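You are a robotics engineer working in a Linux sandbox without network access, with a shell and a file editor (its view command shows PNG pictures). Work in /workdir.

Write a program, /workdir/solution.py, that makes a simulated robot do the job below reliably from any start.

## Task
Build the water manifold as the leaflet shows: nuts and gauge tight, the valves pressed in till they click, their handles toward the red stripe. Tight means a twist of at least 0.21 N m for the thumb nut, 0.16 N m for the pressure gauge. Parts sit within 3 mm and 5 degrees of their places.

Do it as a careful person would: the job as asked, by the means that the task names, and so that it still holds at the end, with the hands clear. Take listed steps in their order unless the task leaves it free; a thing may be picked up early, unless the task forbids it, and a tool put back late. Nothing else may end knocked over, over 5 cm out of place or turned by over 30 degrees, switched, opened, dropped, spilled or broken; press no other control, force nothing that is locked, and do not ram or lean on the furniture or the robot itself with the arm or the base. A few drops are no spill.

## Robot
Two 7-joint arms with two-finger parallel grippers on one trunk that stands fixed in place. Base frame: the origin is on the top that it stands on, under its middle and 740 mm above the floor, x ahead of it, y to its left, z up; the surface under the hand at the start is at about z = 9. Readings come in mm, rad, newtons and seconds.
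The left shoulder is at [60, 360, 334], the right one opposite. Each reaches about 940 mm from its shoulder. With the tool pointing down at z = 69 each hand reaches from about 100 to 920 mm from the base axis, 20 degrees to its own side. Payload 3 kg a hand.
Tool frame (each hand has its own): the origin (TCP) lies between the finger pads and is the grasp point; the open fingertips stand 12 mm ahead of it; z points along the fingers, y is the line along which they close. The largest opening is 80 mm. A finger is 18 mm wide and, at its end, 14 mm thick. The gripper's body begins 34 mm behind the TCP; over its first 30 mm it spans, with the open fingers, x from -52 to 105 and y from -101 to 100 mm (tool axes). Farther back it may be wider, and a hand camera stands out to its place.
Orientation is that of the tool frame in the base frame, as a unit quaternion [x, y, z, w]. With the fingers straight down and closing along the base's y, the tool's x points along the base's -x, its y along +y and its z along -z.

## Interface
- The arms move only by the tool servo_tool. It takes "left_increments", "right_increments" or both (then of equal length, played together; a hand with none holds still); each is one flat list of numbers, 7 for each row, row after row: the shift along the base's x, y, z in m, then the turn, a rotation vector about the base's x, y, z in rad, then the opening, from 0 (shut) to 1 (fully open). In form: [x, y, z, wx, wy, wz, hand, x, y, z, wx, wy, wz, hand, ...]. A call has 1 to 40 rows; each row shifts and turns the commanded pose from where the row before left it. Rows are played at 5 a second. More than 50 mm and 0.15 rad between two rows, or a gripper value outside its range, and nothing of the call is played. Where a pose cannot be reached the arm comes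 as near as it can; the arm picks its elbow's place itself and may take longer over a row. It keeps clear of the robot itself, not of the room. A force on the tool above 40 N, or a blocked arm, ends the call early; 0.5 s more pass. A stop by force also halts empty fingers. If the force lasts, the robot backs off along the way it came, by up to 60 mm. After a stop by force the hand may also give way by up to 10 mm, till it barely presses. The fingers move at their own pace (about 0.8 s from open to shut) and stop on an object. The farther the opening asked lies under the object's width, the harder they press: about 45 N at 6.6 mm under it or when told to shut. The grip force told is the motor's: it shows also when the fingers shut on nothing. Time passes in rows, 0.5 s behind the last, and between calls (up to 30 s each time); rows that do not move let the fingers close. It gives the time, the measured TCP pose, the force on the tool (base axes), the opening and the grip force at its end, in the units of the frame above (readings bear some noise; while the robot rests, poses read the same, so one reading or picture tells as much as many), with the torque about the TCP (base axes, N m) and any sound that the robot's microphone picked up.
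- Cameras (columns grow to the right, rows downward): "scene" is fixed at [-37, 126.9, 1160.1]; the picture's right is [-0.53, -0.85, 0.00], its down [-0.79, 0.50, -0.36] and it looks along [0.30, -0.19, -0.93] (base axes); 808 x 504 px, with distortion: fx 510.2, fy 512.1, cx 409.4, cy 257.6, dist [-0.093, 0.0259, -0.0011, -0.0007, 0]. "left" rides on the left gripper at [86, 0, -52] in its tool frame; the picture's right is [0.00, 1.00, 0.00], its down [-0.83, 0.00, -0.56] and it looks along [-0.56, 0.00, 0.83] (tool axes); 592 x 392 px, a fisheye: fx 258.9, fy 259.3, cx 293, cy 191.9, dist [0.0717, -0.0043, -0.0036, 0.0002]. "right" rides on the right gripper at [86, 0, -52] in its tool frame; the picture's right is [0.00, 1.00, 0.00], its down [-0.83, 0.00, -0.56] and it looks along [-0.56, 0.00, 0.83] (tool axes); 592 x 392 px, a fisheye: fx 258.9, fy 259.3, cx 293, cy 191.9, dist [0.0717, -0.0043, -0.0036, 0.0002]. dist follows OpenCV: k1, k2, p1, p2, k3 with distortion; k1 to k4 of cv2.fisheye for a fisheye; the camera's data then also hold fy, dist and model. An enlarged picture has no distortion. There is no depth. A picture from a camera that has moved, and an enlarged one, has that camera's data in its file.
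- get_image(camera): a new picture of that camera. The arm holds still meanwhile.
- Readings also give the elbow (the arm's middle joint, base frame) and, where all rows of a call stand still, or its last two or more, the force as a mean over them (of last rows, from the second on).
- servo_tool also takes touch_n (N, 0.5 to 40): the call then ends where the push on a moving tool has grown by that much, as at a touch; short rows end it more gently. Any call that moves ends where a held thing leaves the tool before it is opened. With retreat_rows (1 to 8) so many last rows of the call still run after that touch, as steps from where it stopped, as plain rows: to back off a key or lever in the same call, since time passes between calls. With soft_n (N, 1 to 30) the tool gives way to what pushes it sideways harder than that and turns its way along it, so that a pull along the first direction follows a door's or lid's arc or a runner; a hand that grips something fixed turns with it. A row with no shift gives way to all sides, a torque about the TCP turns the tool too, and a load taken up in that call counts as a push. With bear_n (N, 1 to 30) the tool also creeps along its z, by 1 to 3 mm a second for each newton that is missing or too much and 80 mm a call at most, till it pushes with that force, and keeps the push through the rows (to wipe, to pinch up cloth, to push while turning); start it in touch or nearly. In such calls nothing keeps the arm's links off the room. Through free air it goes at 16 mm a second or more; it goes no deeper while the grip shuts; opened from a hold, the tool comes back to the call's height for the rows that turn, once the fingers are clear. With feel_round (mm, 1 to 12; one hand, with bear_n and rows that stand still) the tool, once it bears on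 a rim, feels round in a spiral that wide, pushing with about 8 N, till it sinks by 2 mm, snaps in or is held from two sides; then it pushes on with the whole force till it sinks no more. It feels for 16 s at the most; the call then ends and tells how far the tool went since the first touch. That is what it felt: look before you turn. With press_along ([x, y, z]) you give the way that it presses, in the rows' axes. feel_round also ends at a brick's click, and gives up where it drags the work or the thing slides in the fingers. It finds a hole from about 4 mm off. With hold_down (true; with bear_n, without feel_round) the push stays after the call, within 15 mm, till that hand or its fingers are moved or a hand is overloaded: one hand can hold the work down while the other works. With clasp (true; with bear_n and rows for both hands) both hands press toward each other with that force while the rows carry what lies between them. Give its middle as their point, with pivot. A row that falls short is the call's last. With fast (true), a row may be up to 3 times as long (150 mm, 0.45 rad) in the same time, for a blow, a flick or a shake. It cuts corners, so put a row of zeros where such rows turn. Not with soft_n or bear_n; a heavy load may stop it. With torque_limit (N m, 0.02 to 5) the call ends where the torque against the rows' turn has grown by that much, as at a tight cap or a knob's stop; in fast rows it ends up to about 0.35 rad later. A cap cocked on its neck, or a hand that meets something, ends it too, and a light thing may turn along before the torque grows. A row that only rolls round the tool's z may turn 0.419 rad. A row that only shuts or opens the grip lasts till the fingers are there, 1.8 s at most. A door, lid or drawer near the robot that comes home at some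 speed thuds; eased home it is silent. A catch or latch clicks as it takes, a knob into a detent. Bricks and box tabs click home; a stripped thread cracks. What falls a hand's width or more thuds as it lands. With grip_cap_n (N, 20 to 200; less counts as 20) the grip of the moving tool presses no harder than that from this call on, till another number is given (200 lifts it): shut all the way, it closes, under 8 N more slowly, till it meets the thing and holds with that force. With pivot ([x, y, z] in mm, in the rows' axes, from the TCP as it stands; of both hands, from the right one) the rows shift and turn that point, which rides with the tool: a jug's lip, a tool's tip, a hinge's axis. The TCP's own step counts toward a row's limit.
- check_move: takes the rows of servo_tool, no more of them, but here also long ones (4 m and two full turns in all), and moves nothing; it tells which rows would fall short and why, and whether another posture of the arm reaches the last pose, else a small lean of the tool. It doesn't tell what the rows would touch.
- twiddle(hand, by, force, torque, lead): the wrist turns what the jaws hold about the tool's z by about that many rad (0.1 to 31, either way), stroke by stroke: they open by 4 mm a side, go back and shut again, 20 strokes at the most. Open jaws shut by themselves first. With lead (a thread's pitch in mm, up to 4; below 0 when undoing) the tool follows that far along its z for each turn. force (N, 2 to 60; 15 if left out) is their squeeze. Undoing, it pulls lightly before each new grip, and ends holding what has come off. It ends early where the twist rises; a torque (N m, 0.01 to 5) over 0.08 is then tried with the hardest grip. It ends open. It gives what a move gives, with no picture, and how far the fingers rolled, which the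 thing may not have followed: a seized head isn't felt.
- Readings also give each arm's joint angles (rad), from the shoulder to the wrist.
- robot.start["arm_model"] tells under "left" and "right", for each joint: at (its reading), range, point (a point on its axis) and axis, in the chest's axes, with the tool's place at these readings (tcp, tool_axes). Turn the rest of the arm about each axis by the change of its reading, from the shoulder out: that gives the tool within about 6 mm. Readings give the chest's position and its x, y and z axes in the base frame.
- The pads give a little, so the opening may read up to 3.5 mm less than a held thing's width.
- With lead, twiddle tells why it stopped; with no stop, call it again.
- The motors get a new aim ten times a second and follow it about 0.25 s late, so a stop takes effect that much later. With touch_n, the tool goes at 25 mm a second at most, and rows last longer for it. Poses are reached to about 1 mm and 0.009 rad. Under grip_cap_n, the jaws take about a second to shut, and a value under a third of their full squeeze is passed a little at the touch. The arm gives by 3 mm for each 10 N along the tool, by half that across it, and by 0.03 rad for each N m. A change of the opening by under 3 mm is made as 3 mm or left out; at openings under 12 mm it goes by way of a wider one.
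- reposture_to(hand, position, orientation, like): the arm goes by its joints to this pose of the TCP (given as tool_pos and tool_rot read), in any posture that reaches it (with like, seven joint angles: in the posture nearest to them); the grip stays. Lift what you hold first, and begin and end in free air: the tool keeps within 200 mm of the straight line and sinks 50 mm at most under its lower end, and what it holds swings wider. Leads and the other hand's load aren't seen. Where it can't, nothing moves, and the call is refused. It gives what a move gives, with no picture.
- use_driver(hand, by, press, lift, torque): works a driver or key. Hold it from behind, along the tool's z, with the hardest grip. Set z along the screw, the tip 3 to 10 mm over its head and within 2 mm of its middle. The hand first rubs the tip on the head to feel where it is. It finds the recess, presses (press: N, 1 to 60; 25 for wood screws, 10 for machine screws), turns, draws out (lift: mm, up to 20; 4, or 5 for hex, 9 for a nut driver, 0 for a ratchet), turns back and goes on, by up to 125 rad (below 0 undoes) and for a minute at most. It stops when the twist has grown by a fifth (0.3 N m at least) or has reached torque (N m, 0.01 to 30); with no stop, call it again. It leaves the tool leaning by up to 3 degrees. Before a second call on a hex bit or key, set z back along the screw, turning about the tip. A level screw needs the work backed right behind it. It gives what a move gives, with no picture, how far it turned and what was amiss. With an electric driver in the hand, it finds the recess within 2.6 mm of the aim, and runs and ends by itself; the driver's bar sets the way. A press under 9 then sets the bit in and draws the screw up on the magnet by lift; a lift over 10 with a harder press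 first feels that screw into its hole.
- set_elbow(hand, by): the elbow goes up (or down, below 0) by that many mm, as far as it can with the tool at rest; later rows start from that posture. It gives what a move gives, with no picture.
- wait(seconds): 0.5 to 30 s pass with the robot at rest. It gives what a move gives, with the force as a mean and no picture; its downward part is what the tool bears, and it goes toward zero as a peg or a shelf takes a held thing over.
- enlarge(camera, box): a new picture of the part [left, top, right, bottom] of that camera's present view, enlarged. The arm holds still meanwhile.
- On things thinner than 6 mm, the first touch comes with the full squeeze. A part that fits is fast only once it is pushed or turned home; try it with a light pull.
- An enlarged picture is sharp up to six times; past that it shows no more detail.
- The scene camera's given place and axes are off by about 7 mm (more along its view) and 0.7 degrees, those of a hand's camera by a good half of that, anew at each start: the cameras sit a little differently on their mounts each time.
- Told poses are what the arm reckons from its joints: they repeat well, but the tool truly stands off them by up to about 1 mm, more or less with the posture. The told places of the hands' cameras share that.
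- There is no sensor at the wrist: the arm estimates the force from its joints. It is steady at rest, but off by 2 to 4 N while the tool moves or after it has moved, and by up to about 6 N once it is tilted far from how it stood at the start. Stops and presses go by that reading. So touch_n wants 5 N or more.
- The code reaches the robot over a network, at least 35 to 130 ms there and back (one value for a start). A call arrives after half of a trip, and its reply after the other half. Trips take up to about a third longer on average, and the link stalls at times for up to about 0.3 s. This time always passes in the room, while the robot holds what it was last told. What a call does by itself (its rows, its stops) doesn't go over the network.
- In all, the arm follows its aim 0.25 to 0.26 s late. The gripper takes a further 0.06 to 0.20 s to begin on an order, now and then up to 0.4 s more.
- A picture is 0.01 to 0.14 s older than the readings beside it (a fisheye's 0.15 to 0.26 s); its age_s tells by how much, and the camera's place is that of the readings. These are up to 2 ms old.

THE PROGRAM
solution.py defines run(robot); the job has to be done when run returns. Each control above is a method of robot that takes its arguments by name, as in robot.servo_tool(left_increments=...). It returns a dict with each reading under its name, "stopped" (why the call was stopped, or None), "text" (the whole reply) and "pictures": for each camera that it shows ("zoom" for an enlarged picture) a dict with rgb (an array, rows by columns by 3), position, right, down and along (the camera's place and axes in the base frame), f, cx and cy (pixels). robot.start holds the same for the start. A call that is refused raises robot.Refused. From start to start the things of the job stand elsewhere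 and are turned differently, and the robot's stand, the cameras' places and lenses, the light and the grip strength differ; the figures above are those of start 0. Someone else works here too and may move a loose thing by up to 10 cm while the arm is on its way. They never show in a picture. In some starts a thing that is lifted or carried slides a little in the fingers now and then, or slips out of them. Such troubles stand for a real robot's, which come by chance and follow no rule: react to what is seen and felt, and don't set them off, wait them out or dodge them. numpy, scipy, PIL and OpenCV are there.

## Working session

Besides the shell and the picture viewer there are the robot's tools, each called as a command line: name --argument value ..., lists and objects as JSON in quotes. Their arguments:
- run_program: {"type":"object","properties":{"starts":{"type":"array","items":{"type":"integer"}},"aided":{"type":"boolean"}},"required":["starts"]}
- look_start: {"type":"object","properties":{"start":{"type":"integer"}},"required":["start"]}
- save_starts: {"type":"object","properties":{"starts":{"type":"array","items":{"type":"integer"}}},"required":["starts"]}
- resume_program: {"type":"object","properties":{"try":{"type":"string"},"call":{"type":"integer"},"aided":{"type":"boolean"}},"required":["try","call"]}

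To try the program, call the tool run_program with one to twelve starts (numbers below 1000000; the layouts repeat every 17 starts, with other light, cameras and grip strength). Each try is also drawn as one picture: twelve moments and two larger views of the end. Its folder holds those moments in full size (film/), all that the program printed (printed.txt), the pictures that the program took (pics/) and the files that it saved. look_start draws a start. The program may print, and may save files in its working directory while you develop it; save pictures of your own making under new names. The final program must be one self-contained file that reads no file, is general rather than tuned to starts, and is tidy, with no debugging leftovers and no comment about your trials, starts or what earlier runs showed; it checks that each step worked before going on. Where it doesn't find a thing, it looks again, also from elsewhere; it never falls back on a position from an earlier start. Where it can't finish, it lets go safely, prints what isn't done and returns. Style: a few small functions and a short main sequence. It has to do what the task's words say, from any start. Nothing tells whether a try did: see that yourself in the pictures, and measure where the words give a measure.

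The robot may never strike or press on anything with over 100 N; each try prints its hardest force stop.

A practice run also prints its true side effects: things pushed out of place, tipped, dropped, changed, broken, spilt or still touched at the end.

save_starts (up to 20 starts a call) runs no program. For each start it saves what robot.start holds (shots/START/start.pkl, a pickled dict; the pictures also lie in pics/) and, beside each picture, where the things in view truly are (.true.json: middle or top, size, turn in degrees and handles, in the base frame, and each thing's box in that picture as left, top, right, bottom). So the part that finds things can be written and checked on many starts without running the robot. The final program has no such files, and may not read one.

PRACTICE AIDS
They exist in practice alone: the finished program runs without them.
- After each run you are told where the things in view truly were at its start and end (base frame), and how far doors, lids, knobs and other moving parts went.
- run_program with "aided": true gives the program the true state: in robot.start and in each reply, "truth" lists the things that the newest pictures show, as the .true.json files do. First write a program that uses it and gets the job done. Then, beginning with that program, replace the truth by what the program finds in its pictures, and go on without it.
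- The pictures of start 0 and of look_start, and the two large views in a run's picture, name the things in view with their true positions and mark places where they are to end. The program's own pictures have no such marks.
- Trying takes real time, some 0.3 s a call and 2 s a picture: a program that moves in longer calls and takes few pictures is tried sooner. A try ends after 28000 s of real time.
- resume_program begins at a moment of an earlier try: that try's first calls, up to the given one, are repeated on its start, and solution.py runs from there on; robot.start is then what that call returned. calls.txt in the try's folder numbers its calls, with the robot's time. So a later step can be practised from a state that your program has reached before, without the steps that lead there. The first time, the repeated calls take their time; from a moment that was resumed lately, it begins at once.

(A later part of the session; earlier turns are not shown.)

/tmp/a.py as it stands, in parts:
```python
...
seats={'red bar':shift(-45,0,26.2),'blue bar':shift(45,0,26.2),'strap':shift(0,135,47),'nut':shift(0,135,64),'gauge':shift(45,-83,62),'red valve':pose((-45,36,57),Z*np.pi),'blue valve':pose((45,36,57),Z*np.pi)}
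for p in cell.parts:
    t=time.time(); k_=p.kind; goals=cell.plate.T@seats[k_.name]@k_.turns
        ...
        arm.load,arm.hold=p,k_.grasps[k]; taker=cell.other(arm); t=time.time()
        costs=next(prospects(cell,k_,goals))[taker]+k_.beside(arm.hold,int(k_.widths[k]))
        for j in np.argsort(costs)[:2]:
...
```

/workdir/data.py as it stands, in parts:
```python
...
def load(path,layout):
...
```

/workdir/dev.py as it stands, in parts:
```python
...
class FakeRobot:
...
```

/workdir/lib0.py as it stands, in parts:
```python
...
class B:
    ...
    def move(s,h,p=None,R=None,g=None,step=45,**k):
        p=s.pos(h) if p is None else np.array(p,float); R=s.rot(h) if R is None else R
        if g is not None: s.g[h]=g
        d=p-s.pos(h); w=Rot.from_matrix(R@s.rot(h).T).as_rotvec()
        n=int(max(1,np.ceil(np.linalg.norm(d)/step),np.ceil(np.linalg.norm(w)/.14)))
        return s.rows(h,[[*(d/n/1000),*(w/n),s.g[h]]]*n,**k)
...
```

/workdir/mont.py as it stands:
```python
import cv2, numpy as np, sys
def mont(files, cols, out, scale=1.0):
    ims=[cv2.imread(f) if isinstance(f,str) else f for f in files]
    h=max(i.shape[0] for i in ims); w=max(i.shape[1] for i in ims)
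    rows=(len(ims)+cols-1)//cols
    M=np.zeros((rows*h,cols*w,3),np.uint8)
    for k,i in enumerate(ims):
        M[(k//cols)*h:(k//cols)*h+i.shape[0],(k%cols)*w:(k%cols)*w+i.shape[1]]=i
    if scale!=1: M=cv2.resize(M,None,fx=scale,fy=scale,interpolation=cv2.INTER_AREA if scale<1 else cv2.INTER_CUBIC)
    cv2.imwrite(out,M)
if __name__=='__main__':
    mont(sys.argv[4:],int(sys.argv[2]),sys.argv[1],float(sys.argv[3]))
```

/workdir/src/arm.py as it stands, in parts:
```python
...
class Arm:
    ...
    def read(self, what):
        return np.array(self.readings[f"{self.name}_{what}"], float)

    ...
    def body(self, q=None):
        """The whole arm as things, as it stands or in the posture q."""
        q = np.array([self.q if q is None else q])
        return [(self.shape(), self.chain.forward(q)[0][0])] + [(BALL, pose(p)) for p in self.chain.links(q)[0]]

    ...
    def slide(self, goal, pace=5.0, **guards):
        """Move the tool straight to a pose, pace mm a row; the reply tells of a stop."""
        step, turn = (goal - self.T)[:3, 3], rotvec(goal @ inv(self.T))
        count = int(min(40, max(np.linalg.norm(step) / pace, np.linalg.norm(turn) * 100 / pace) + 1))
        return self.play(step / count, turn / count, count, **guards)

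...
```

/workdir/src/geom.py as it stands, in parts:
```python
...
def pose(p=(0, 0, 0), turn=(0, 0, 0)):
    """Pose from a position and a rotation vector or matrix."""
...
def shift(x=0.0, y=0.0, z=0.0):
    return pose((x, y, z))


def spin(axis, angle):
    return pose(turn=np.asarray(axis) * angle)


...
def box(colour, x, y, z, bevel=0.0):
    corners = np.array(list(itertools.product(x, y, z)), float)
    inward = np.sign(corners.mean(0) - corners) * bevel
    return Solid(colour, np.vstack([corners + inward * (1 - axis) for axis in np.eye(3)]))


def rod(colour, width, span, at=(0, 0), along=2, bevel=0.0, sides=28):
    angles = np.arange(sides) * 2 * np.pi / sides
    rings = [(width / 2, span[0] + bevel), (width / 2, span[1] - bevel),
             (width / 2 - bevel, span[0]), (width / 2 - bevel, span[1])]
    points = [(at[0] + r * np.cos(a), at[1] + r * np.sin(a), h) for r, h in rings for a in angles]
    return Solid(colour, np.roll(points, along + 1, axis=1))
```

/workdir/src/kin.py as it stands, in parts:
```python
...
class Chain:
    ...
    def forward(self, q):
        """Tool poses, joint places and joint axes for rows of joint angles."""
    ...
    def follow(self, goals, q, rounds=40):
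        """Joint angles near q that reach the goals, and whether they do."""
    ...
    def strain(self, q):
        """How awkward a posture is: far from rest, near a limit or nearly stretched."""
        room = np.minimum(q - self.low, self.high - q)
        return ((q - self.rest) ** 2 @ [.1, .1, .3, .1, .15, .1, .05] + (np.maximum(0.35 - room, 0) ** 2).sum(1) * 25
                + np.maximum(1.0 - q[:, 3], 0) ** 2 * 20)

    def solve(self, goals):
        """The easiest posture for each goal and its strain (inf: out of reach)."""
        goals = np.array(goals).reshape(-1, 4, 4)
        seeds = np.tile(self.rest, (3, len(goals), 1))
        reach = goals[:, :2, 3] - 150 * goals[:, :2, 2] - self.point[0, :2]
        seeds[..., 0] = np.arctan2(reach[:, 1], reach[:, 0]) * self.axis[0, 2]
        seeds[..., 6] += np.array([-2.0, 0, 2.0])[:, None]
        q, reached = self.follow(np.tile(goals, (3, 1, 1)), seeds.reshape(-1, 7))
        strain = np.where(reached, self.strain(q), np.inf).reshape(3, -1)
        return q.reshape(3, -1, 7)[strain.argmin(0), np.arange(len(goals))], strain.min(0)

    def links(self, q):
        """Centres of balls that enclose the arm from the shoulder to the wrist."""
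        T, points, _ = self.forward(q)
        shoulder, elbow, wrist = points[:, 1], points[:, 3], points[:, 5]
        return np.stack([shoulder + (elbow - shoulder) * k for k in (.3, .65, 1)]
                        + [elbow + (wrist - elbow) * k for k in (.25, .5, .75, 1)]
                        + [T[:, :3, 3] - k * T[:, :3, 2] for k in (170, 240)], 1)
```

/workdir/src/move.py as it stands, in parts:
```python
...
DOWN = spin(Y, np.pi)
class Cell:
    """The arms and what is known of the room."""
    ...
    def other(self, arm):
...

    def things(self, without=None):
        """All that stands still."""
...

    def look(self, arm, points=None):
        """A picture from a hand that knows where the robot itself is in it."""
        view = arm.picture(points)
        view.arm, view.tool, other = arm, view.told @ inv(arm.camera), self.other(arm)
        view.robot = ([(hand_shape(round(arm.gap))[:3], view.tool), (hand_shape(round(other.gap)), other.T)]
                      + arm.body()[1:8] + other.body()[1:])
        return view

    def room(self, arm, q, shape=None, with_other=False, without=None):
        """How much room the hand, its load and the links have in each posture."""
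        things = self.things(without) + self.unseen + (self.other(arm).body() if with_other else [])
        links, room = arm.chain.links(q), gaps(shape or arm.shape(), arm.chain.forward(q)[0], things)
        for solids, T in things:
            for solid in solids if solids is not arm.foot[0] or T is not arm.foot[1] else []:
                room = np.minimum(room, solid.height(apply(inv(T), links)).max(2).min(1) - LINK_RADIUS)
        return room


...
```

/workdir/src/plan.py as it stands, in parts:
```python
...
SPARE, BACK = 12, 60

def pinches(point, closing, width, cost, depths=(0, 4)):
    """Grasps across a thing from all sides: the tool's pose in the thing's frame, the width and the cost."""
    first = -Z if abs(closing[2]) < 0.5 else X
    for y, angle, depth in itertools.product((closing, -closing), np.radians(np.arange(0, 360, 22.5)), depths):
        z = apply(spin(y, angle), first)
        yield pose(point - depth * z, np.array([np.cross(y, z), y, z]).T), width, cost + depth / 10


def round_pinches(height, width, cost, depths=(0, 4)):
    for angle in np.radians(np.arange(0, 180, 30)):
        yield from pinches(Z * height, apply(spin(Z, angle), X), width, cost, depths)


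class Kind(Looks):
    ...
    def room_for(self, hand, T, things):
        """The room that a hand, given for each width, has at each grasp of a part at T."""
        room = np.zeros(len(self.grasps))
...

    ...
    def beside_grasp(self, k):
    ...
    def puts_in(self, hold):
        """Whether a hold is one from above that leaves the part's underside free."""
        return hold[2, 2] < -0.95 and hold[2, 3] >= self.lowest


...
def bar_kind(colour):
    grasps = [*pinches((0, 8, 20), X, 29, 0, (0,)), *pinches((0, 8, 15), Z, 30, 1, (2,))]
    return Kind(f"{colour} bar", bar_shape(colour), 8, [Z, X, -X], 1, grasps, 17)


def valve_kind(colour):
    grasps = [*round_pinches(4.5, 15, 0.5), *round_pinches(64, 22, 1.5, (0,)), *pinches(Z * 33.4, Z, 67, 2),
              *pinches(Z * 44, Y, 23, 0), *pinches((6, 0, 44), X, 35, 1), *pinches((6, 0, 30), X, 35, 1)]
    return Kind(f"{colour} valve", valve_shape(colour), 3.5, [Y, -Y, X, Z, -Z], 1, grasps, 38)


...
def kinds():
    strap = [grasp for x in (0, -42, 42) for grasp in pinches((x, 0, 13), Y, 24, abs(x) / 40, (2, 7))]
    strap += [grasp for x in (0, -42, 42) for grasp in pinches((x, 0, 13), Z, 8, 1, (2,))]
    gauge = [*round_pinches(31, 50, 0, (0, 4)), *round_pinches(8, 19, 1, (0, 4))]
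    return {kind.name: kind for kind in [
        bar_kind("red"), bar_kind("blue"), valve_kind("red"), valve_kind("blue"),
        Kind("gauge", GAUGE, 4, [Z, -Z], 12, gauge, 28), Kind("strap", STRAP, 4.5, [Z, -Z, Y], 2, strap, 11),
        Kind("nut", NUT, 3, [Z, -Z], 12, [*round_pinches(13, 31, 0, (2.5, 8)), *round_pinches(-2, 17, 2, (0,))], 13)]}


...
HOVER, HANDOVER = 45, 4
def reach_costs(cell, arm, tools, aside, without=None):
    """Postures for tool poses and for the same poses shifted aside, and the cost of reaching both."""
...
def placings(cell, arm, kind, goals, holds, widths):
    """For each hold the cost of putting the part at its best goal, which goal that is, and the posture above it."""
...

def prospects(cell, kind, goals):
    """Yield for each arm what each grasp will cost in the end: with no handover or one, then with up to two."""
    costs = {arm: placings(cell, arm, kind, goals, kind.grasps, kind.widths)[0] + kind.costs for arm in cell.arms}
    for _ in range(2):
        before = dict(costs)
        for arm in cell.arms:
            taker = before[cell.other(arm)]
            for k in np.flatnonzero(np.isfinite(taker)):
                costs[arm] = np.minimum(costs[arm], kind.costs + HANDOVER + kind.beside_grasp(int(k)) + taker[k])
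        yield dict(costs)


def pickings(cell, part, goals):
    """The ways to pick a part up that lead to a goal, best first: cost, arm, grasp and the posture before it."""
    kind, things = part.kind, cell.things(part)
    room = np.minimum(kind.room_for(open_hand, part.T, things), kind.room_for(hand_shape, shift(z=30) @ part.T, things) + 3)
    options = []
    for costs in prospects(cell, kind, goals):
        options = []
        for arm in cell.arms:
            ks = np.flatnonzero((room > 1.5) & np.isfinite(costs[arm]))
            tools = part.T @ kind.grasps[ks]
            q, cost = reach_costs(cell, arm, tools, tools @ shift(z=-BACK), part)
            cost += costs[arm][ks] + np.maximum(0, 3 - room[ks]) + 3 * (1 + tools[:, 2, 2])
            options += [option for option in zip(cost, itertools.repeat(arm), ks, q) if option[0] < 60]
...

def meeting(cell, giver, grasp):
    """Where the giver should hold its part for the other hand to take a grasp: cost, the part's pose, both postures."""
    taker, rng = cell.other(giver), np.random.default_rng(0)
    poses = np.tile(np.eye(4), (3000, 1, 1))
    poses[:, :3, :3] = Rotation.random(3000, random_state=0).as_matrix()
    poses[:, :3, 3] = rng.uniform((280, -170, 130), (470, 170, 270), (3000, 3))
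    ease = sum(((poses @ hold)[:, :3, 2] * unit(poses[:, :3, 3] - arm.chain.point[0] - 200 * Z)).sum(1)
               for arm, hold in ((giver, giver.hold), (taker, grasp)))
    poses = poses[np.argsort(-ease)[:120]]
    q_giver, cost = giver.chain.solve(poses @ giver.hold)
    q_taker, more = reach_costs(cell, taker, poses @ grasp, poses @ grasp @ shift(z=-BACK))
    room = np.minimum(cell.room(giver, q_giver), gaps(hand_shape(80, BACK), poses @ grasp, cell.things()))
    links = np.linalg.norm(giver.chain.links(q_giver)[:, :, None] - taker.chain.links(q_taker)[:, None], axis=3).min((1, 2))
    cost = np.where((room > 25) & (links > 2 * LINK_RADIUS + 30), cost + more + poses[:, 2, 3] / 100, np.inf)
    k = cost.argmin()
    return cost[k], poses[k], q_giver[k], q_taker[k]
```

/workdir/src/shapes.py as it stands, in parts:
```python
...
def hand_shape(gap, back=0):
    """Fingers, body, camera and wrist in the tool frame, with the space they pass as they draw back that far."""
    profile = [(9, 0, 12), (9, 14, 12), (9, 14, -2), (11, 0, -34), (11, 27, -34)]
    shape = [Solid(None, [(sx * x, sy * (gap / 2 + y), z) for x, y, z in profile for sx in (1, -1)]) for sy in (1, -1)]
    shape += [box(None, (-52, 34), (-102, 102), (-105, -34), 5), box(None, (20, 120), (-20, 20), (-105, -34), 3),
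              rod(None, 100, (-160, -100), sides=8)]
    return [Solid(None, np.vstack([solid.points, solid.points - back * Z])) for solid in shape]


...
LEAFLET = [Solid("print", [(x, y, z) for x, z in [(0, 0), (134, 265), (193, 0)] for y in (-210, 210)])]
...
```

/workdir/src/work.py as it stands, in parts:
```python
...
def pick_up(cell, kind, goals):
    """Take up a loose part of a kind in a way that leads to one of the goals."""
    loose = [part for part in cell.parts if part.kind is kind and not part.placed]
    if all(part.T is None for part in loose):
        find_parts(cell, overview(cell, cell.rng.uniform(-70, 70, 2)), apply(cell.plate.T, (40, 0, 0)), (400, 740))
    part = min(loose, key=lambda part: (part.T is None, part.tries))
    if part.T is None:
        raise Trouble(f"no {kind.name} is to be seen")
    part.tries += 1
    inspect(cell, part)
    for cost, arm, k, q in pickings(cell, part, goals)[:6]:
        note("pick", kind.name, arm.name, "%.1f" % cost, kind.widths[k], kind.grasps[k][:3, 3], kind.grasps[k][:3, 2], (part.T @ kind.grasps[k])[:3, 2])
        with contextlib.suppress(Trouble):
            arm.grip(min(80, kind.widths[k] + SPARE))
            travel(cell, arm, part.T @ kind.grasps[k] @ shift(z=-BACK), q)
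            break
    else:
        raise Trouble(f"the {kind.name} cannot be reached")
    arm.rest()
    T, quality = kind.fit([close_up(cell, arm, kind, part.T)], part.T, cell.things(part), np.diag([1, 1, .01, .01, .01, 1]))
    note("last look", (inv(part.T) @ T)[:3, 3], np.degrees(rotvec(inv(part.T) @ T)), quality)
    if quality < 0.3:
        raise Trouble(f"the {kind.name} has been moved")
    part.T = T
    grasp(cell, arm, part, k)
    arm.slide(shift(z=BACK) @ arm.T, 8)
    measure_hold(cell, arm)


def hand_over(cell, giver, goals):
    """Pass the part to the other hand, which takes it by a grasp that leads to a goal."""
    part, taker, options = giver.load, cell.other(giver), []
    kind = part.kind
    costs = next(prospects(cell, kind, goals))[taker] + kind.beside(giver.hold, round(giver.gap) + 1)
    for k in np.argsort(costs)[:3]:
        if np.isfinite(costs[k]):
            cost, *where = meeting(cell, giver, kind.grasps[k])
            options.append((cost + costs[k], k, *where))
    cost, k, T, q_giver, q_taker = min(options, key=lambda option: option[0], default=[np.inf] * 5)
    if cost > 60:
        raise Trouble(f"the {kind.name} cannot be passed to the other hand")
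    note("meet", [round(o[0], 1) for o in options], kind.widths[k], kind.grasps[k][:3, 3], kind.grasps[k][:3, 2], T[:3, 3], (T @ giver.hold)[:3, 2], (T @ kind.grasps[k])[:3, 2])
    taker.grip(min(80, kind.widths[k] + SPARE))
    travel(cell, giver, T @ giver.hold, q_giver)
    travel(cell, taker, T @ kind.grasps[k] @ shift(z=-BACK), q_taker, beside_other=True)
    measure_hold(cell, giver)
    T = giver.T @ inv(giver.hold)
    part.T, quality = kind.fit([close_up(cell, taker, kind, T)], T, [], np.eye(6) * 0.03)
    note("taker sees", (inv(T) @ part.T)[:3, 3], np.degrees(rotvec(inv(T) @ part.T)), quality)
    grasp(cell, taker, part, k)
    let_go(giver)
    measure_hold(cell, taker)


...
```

```bash
cd /workdir && cat > /tmp/b.py <<'E'
exec(open('/workdir/dev.py').read())
cell=Cell(FakeRobot(pickle.load(open('shots/0/start.pkl','rb')))); ch=cell.arms[1].chain
rng=np.random.default_rng(0)
for D in (110,125,150,200,250,300):
  for z in (16,76):
    out=[]
    for yaw in (0,90,180):
        G=pose((60+D,-360,z))@spin(Z,np.radians(yaw))@DOWN
        q0=rng.uniform(ch.low,ch.high,(400,7))*[.5,.6,.5,1,1,.6,1]; q0[:,3]=rng.uniform(2,3,400)
        q,ok=ch.follow(np.tile(G,(400,1,1)),q0,60); s=np.where(ok,ch.strain(q),np.inf)
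        out.append((int(ok.sum()),s.min().round(1),q[s.argmin()]))
    print(D,z,out[0],out[1][:2],out[2][:2])
E
python3 /tmp/b.py
```

```text
110 16 (0, np.float64(inf), array([ 2.75, -0.25,  2.84,  3.02,  2.84,  0.14,  2.06])) (0, np.float64(inf)) (1, np.float64(6.7))
110 76 (0, np.float64(inf), array([ 0.99, -1.71, -1.25,  3.02, -1.49,  2.28,  1.17])) (0, np.float64(inf)) (0, np.float64(inf))
125 16 (2, np.float64(4.4), array([ 0.7 ,  0.29, -0.29,  3.01,  2.64,  0.17, -2.22])) (1, np.float64(4.5)) (71, np.float64(4.2))
125 76 (0, np.float64(inf), array([ 1.53, -1.51, -1.15,  3.02,  2.31, -0.56, -1.64])) (0, np.float64(inf)) (0, np.float64(inf))
150 16 (131, np.float64(3.2), array([ 0.5 ,  0.3 , -0.17,  2.94,  2.62,  0.1 , -2.29])) (108, np.float64(3.3)) (157, np.float64(3.1))
150 76 (0, np.float64(inf), array([ 0.48, -1.71,  0.47,  3.02,  0.44,  1.63,  0.19])) (0, np.float64(inf)) (0, np.float64(inf))
200 16 (173, np.float64(1.9), array([ 0.57,  0.31, -0.19,  2.88,  2.23,  0.07, -1.84])) (195, np.float64(2.0)) (197, np.float64(1.8))
200 76 (34, np.float64(2.4), array([-0.78,  0.16,  0.99,  2.85,  2.56, -0.25, -2.36])) (47, np.float64(2.4)) (105, np.float64(2.4))
250 16 (210, np.float64(1.2), array([ 0.42,  0.32, -0.07,  2.83,  1.85,  0.02, -1.49])) (212, np.float64(1.2)) (282, np.float64(1.0))
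250 76 (44, np.float64(1.8), array([-0.7 ,  0.27,  0.9 ,  2.7 ,  2.45, -0.34, -2.3 ])) (42, np.float64(1.8)) (95, np.float64(1.7))
300 16 (340, np.float64(0.8), array([ 0.46,  0.34, -0.16,  2.8 ,  1.36,  0.05, -1.05])) (334, np.float64(0.8)) (289, np.float64(0.9))
300 76 (100, np.float64(2.4), array([ 1.77,  0.5 , -1.42,  2.9 ,  1.28,  0.51, -0.86])) (91, np.float64(2.5)) (101, np.float64(2.3))
```

```bash
cd /workdir && python3 - <<'E'
s=open('src/kin.py').read()
a=s.index("        seeds = np.tile(self.rest, (3"); b=s.index("    def links")
s=s[:a]+'''        starts = [self.rest + [0, 0, 0, 0, 0, 0, roll] for roll in (-2, 0, 2)]
        starts += [[0.4 * side, 0.3, 0, 2.8, 2.1 * side, 0.1, roll] for side in (-1, 1) for roll in (-2.3, 0.7)]
        seeds = np.repeat(np.array(starts)[:, None], len(goals), 1)
        reach = goals[:, :2, 3] - 150 * goals[:, :2, 2] - self.point[0, :2]
        seeds[..., 0] += np.arctan2(reach[:, 1], reach[:, 0]) * self.axis[0, 2]
        q, reached = self.follow(np.tile(goals, (len(starts), 1, 1)), seeds.reshape(-1, 7))
        strain = np.where(reached, self.strain(q), np.inf).reshape(len(starts), -1)
        return q.reshape(len(starts), -1, 7)[strain.argmin(0), np.arange(len(goals))], strain.min(0)

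'''+s[b:]
s=s.replace('''    def links(self, q):
        """Centres of balls that enclose the arm from the shoulder to the wrist."""
        T, points, _ = self.forward(q)''','''    def links(self, q):
        """Centres of balls that enclose the arm: seven from the shoulder to the wrist, the wrist, the shoulder."""
        T, points, axes = self.forward(q)''').replace('''                        + [T[:, :3, 3] - k * T[:, :3, 2] for k in (170, 240)], 1)''','''                        + [T[:, :3, 3] - k * T[:, :3, 2] for k in (205,)] + [shoulder + k * axes[:, 1] for k in (-60, 60)], 1)''')
open('src/kin.py','w').write(s)
s=open('src/move.py').read()
s=s.replace("links, room = arm.chain.links(q), gaps","links, room = arm.chain.links(q)[:, :8], gaps")
s=s.replace("+ arm.body()[1:8] + other.body()[1:])","+ arm.body()[1:6] + arm.body()[9:] + other.body()[1:])")
open('src/move.py','w').write(s)
s=open('src/shapes.py').read()
a=s.index("FOOT = ")
s=s[:a]+'''FOOT = [rod(None, 150, (0, 140), sides=16), box(None, (-155, 0), (-95, 95), (0, 140)), rod(None, 120, (140, 390), sides=16)]
'''
s=s.replace("rod(None, 100, (-160, -100), sides=8)]","rod(None, 100, (-260, -100), sides=12)]")
open('src/shapes.py','w').write(s)
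s=open('src/plan.py').read()
s=s.replace("def pinches(point, closing, width, cost, depths=(0, 4)):","def pinches(point, closing, width, cost, depths=(0, 4, 8)):").replace("np.arange(0, 360, 22.5)","np.arange(0, 360, 15)").replace("cost + depth / 10","cost + depth ** 2 / 50")
s=s.replace("def round_pinches(height, width, cost, depths=(0, 4)):\n    for angle in np.radians(np.arange(0, 180, 30)):","def round_pinches(height, width, cost, depths=(0, 4, 8), step=30):\n    for angle in np.radians(np.arange(0, 180, step)):")
s=s.replace("*round_pinches(4.5, 15, 0.5), *round_pinches(64, 22, 1.5, (0,))","*round_pinches(4.5, 15, 0.5, step=15), *round_pinches(62, 22, 1.5, step=15)")
s=s.replace("*pinches((0, 8, 20), X, 29, 0, (0,))","*pinches((0, 8, 20), X, 29, 0, (0, 6))")
s=s.replace("(2, 7))]","(2, 5))]")
s=s.replace("hold[2, 2] < -0.95","hold[2, 2] < -0.985")
a=s.index("def prospects"); b=s.index("def meeting")
s=s[:a]+'''def prospects(cell, kind, goals):
    """For each arm what each grasp will cost till the part is at a goal, with one handover at most."""
    direct = {arm: placings(cell, arm, kind, goals, kind.grasps, kind.widths)[0] + kind.costs for arm in cell.arms}
    return {arm: np.min([direct[arm]] + [kind.costs + HANDOVER + kind.beside_grasp(k) + cost
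                                         for k, cost in enumerate(direct[cell.other(arm)]) if cost < np.inf], 0)
            for arm in cell.arms}


def pickings(cell, part, goals):
    """The ways to pick a part up that lead to a goal, best first: cost, arm, grasp and the posture before it."""
    kind, options = part.kind, []
    room, later = kind.room_for(open_hand, part.T, cell.things(part)), prospects(cell, kind, goals)
    ks = np.flatnonzero(room > 1.5)
    for arm in cell.arms:
        tools = part.T @ kind.grasps[ks]
        postures, costs = reach_costs(cell, arm, tools, tools @ shift(z=-BACK), part)
        costs += np.maximum(0, 3 - room[ks]) + 3 * (1 + tools[:, 2, 2])
        for i in np.argsort(costs + np.minimum(later[arm][ks], 12))[:min(30, np.isfinite(costs).sum())]:
            twice = kind.costs[ks[i]] + HANDOVER + np.min(kind.beside_grasp(int(ks[i])) + later[cell.other(arm)])
            options.append((costs[i] + min(later[arm][ks[i]], twice), arm, ks[i], postures[i]))
    return sorted([option for option in options if option[0] < 60], key=lambda option: option[0])


'''+s[b:]
open('src/plan.py','w').write(s)
s=open('src/work.py').read()
s=s.replace("next(prospects(cell, kind, goals))[taker]","prospects(cell, kind, goals)[taker]")
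s=s.replace("    arm.slide(shift(z=BACK) @ arm.T, 8)\n","    before = arm.T @ shift(z=-BACK)\n    arm.slide(shift(z=12) @ arm.T)\n    arm.slide(before, 8)\n")
open('src/work.py','w').write(s)
s=open('/tmp/a.py').read().replace("next(prospects(cell,k_,goals))","prospects(cell,k_,goals)").replace("for p in cell.parts:","cell.fixtures[-1]=(LEAFLET,pose((606,-43,0),Z*.02))\nfor p in cell.parts:").replace("[:2]:","[:1]:")
open('/tmp/a.py','w').write(s)
E
python3 /tmp/a.py
```

```text
red bar 6 right 0.9 29 [ 0.  8. 20.] [ 0.  0. -1.] [-0. -0. -1.] 0.2s
blue bar 6 right 0.3 29 [ 0.  8. 20.] [ 0.  0. -1.] [ 0. -0. -1.] 0.1s
red valve 4 left 13.4 67 [-0.   4.  33.4] [ 0. -1.  0.] [ 0.  0. -1.] 2.7s
    6.6 35 [ 6.   -3.86 28.96] [0.   0.97 0.26] meet 3.0 [448.58  40.98 161.16] [ 0.1  -0.99  0.03] [0.12 0.99 0.11] 0.9s
red valve 14 right 6.3 15 [0.   7.73 2.43] [ 0.   -0.97  0.26] [-0.13  0.23 -0.97] 1.2s
    0.2 23 [ 0.  0. 44.] [ 0.  0. -1.] meet 3.7 [342.44  13.97 173.91] [-0.05  0.97 -0.25] [ 0.07 -0.49 -0.87] 0.9s
red valve 2 left 13.4 67 [-0.   4.  33.4] [ 0. -1.  0.] [ 0.  0. -1.] 0.7s
    6.6 35 [ 6.   -3.86 28.96] [0.   0.97 0.26] meet 3.0 [448.58  40.98 161.16] [ 0.1  -0.99  0.03] [0.12 0.99 0.11] 0.9s
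blue valve 42 left 10.4 35 [ 6.  4. 44.] [ 0. -1.  0.] [ 0. -0. -1.] 3.4s
    4.8 22 [ 0.  0. 70.] [ 0.  0. -1.] meet 2.9 [310.18  52.1  173.01] [ 0.03 -0.66 -0.75] [-0.32  0.71 -0.63] 0.9s
blue valve 30 right 6.0 15 [0.  4.  4.5] [ 0. -1.  0.] [ 0. -0. -1.] 1.4s
    1.1 35 [ 6.  0. 44.] [ 0.  0. -1.] meet 2.6 [299.37 -80.82 143.8 ] [-0.39  0.61 -0.69] [-0.1  -0.77 -0.63] 0.9s
blue valve 21 right 10.5 35 [ 6.    7.73 27.93] [ 0.   -0.97  0.26] [-0.07 -0.25 -0.97] 1.1s
    1.1 23 [ 0.  0. 44.] [ 0.  0. -1.] meet 3.3 [299.37 -80.82 143.8 ] [-0.35  0.79 -0.5 ] [-0.1  -0.77 -0.63] 0.9s
gauge 60 left 0.3 50 [ 0.  0. 31.] [ 0.  0. -1.] [-0.  0. -1.] 2.0s
strap NONE
strap 29 left 1.7 24 [ 0.  0. 15.] [ 0.  0. -1.] [ 0. -0. -1.] 0.4s
nut 34 right 1.7 31 [ 0.   0.  15.5] [ 0.  0. -1.] [ 0.  0. -1.] 1.9s
nut 37 right 0.3 31 [ 0.   0.  15.5] [ 0.  0. -1.] [ 0.  0. -1.] 1.3s
```

```bash
cd /workdir && ls && wc -l src/*.py && cat build.sh devlog.py t1.py
```

```text
ba.py
ba1.pkl
ba1.py
ba2.py
ba3.pkl
ba3.py
ba4.py
build.sh
data.py
dev.py
devlog.py
lg.sh
lib0.py
mont.py
pics
runs
shots
solution.py
src
start0
t1.py
zm.py
   92 src/arm.py
  162 src/find.py
   98 src/geom.py
   70 src/kin.py
  145 src/move.py
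  151 src/plan.py
  145 src/see.py
   74 src/shapes.py
  112 src/view.py
  149 src/work.py
 1198 total
#!/bin/bash
# usage: build.sh [extra dev files]
cd /workdir
for f in geom shapes view see kin arm move find plan work main; do [ -f src/$f.py ] && cat src/$f.py; done > solution.py
for f in $([ $# -gt 0 ] && echo devlog.py) "$@"; do cat $f >> solution.py; done
python3 -c "import ast;ast.parse(open('/workdir/solution.py').read())"


# ==== dev
import pickle,time,os
np.set_printoptions(precision=2,suppress=True,linewidth=200)
_LOG=open('log.txt','w'); _N=[0]; _T0=time.time(); _VIEWS=[]
def note(*a):
    print('  #',*a,file=_LOG,flush=True)
_call=Arm.call
def _logged(self,control,**k):
    try: r=_call(self,control,**k)
    except Trouble as e:
        print('REFUSED',self.name,e,file=_LOG,flush=True); raise
    _N[0]+=1
    if control not in('wait',):
        extra={a:b for a,b in k.items() if 'increments' not in a and a not in('position','orientation','like','hand','camera')}
        inc=k.get(self.name+'_increments')
        known=('time_s','left_','right_','chest','left ','right ','stops so far','truth')
        txt=' | '.join(l[:230] for l in r['text'].split('\n') if l and not l.startswith(known)) if control not in('get_image','enlarge') else len(_VIEWS)
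        print(_N[0],'%.0fs/%.0f'%(self.readings['time_s'],time.time()-_T0),self.name[0].upper(),control[:6],extra or '',('d=%s'%(np.array(inc[:3])*len(inc)/7*1000)) if inc else '',self.T[:3,3],'F',self.read('contact_force'),'gap',self.gap,txt,file=_LOG,flush=True)
    return r
Arm.call=_logged
_look=Cell.look
def _look2(self,arm,points=None):
    v=_look(self,arm,points); pic=list(arm.readings['pictures'].values())[0]
    _VIEWS.append(1)
    pickle.dump(dict(pic=pic,h=arm.name,mount=arm.mount,tool=v.tool,gap=arm.gap,q=[a.q for a in self.arms],gaps=[a.gap for a in self.arms],hold=arm.hold if arm.load else None,load=arm.load and arm.load.kind.name,
       plate=self.plate and self.plate.T,parts=[(p.kind.name,p.T,p.placed) for p in self.parts]),open('v%03d.pkl'%(len(_VIEWS)-1),'wb'))
    return v
Cell.look=_look2
def save(cell,name):
    ix=lambda p:None if p is None else cell.parts.index(p)
    S=dict(n=_N[0],plate=cell.plate.T,fix=[T for _,T in cell.fixtures[4:]],parts=[(p.kind.name,p.T,p.placed) for p in cell.parts],arms=[(a.mount,a.opening,ix(a.load),a.hold,a.camera) for a in cell.arms],start={k:v for k,v in cell.start.items()})
    pickle.dump(S,open(name+'.pkl','wb')); print('SAVED',name,'call',_N[0],file=_LOG,flush=True)
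def restore(robot,path):
    S=pickle.load(open(path,'rb')); now=robot.start; _N[0]=S['n']
    class R:
        start=S['start']
        def __getattr__(s,k): return getattr(robot,k)
    cell=Cell(R()); cell.start=S['start']; cell.arms[0].readings.update(now)
    cell.plate=Part(Looks(PLATE,6),S['plate']); cell.unseen.clear()
    cell.fixtures+=[(PLATE,cell.plate.T),(WALLS,cell.plate.T),(BLOCK,S['fix'][0]),(LEAFLET,S['fix'][1])]
    for n,T,pl in S['parts']:
        cell.parts.append(Part(kinds()[n],T)); cell.parts[-1].placed=pl
    for a,(m,o,l,h,c) in zip(cell.arms,S['arms']): a.mount,a.opening,a.load,a.hold=m,o,None if l is None else cell.parts[l],h
    return cell
def fetch(cell,name,base,seat):
    kind=kinds()[name]; goals=base.T@seat@kind.turns
    pick_up(cell,kind,goals)
    for _ in range(3):
        arm=next(a for a in cell.arms if a.load)
        c=placings(cell,arm,kind,goals,arm.hold[None],[arm.gap])[0][0]; note('place cost',c)
        if c<30: return arm
        hand_over(cell,arm,goals)
def lay(cell,arm,seated):
    arm.slide(shift(z=-3)@seated,2,touch_n=8)
    note('left',(arm.T-seated)[:3,3])
    part=arm.load; part.T=arm.T@inv(arm.hold); part.placed=True
    let_go(arm,8); arm.rest()
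    T,q=part.kind.fit([cell.look(arm),close_up(cell,arm,part.kind,part.T)],part.T,cell.things(part),np.diag([1,1,.05,.05,.05,1]))
    note('after',(inv(cell.plate.T)@T)[:3,3],np.degrees(rotvec(inv(cell.plate.T)@T)),q); part.T=T
def run(robot):
    cell=Cell(robot); cell.start=robot.start
    survey(cell); save(cell,'s0')
    for name,seat,depth in (('blue bar',shift(45,0,26.2),18),('red bar',shift(-45,0,26.2),18),('strap',shift(0,135,47),24),('strap',shift(0,-135,47),24)):
        arm=fetch(cell,name,cell.plate,seat)
        lay(cell,arm,bring_over(cell,arm,cell.plate,seat,depth)); save(cell,'s%d'%_N[0])
```

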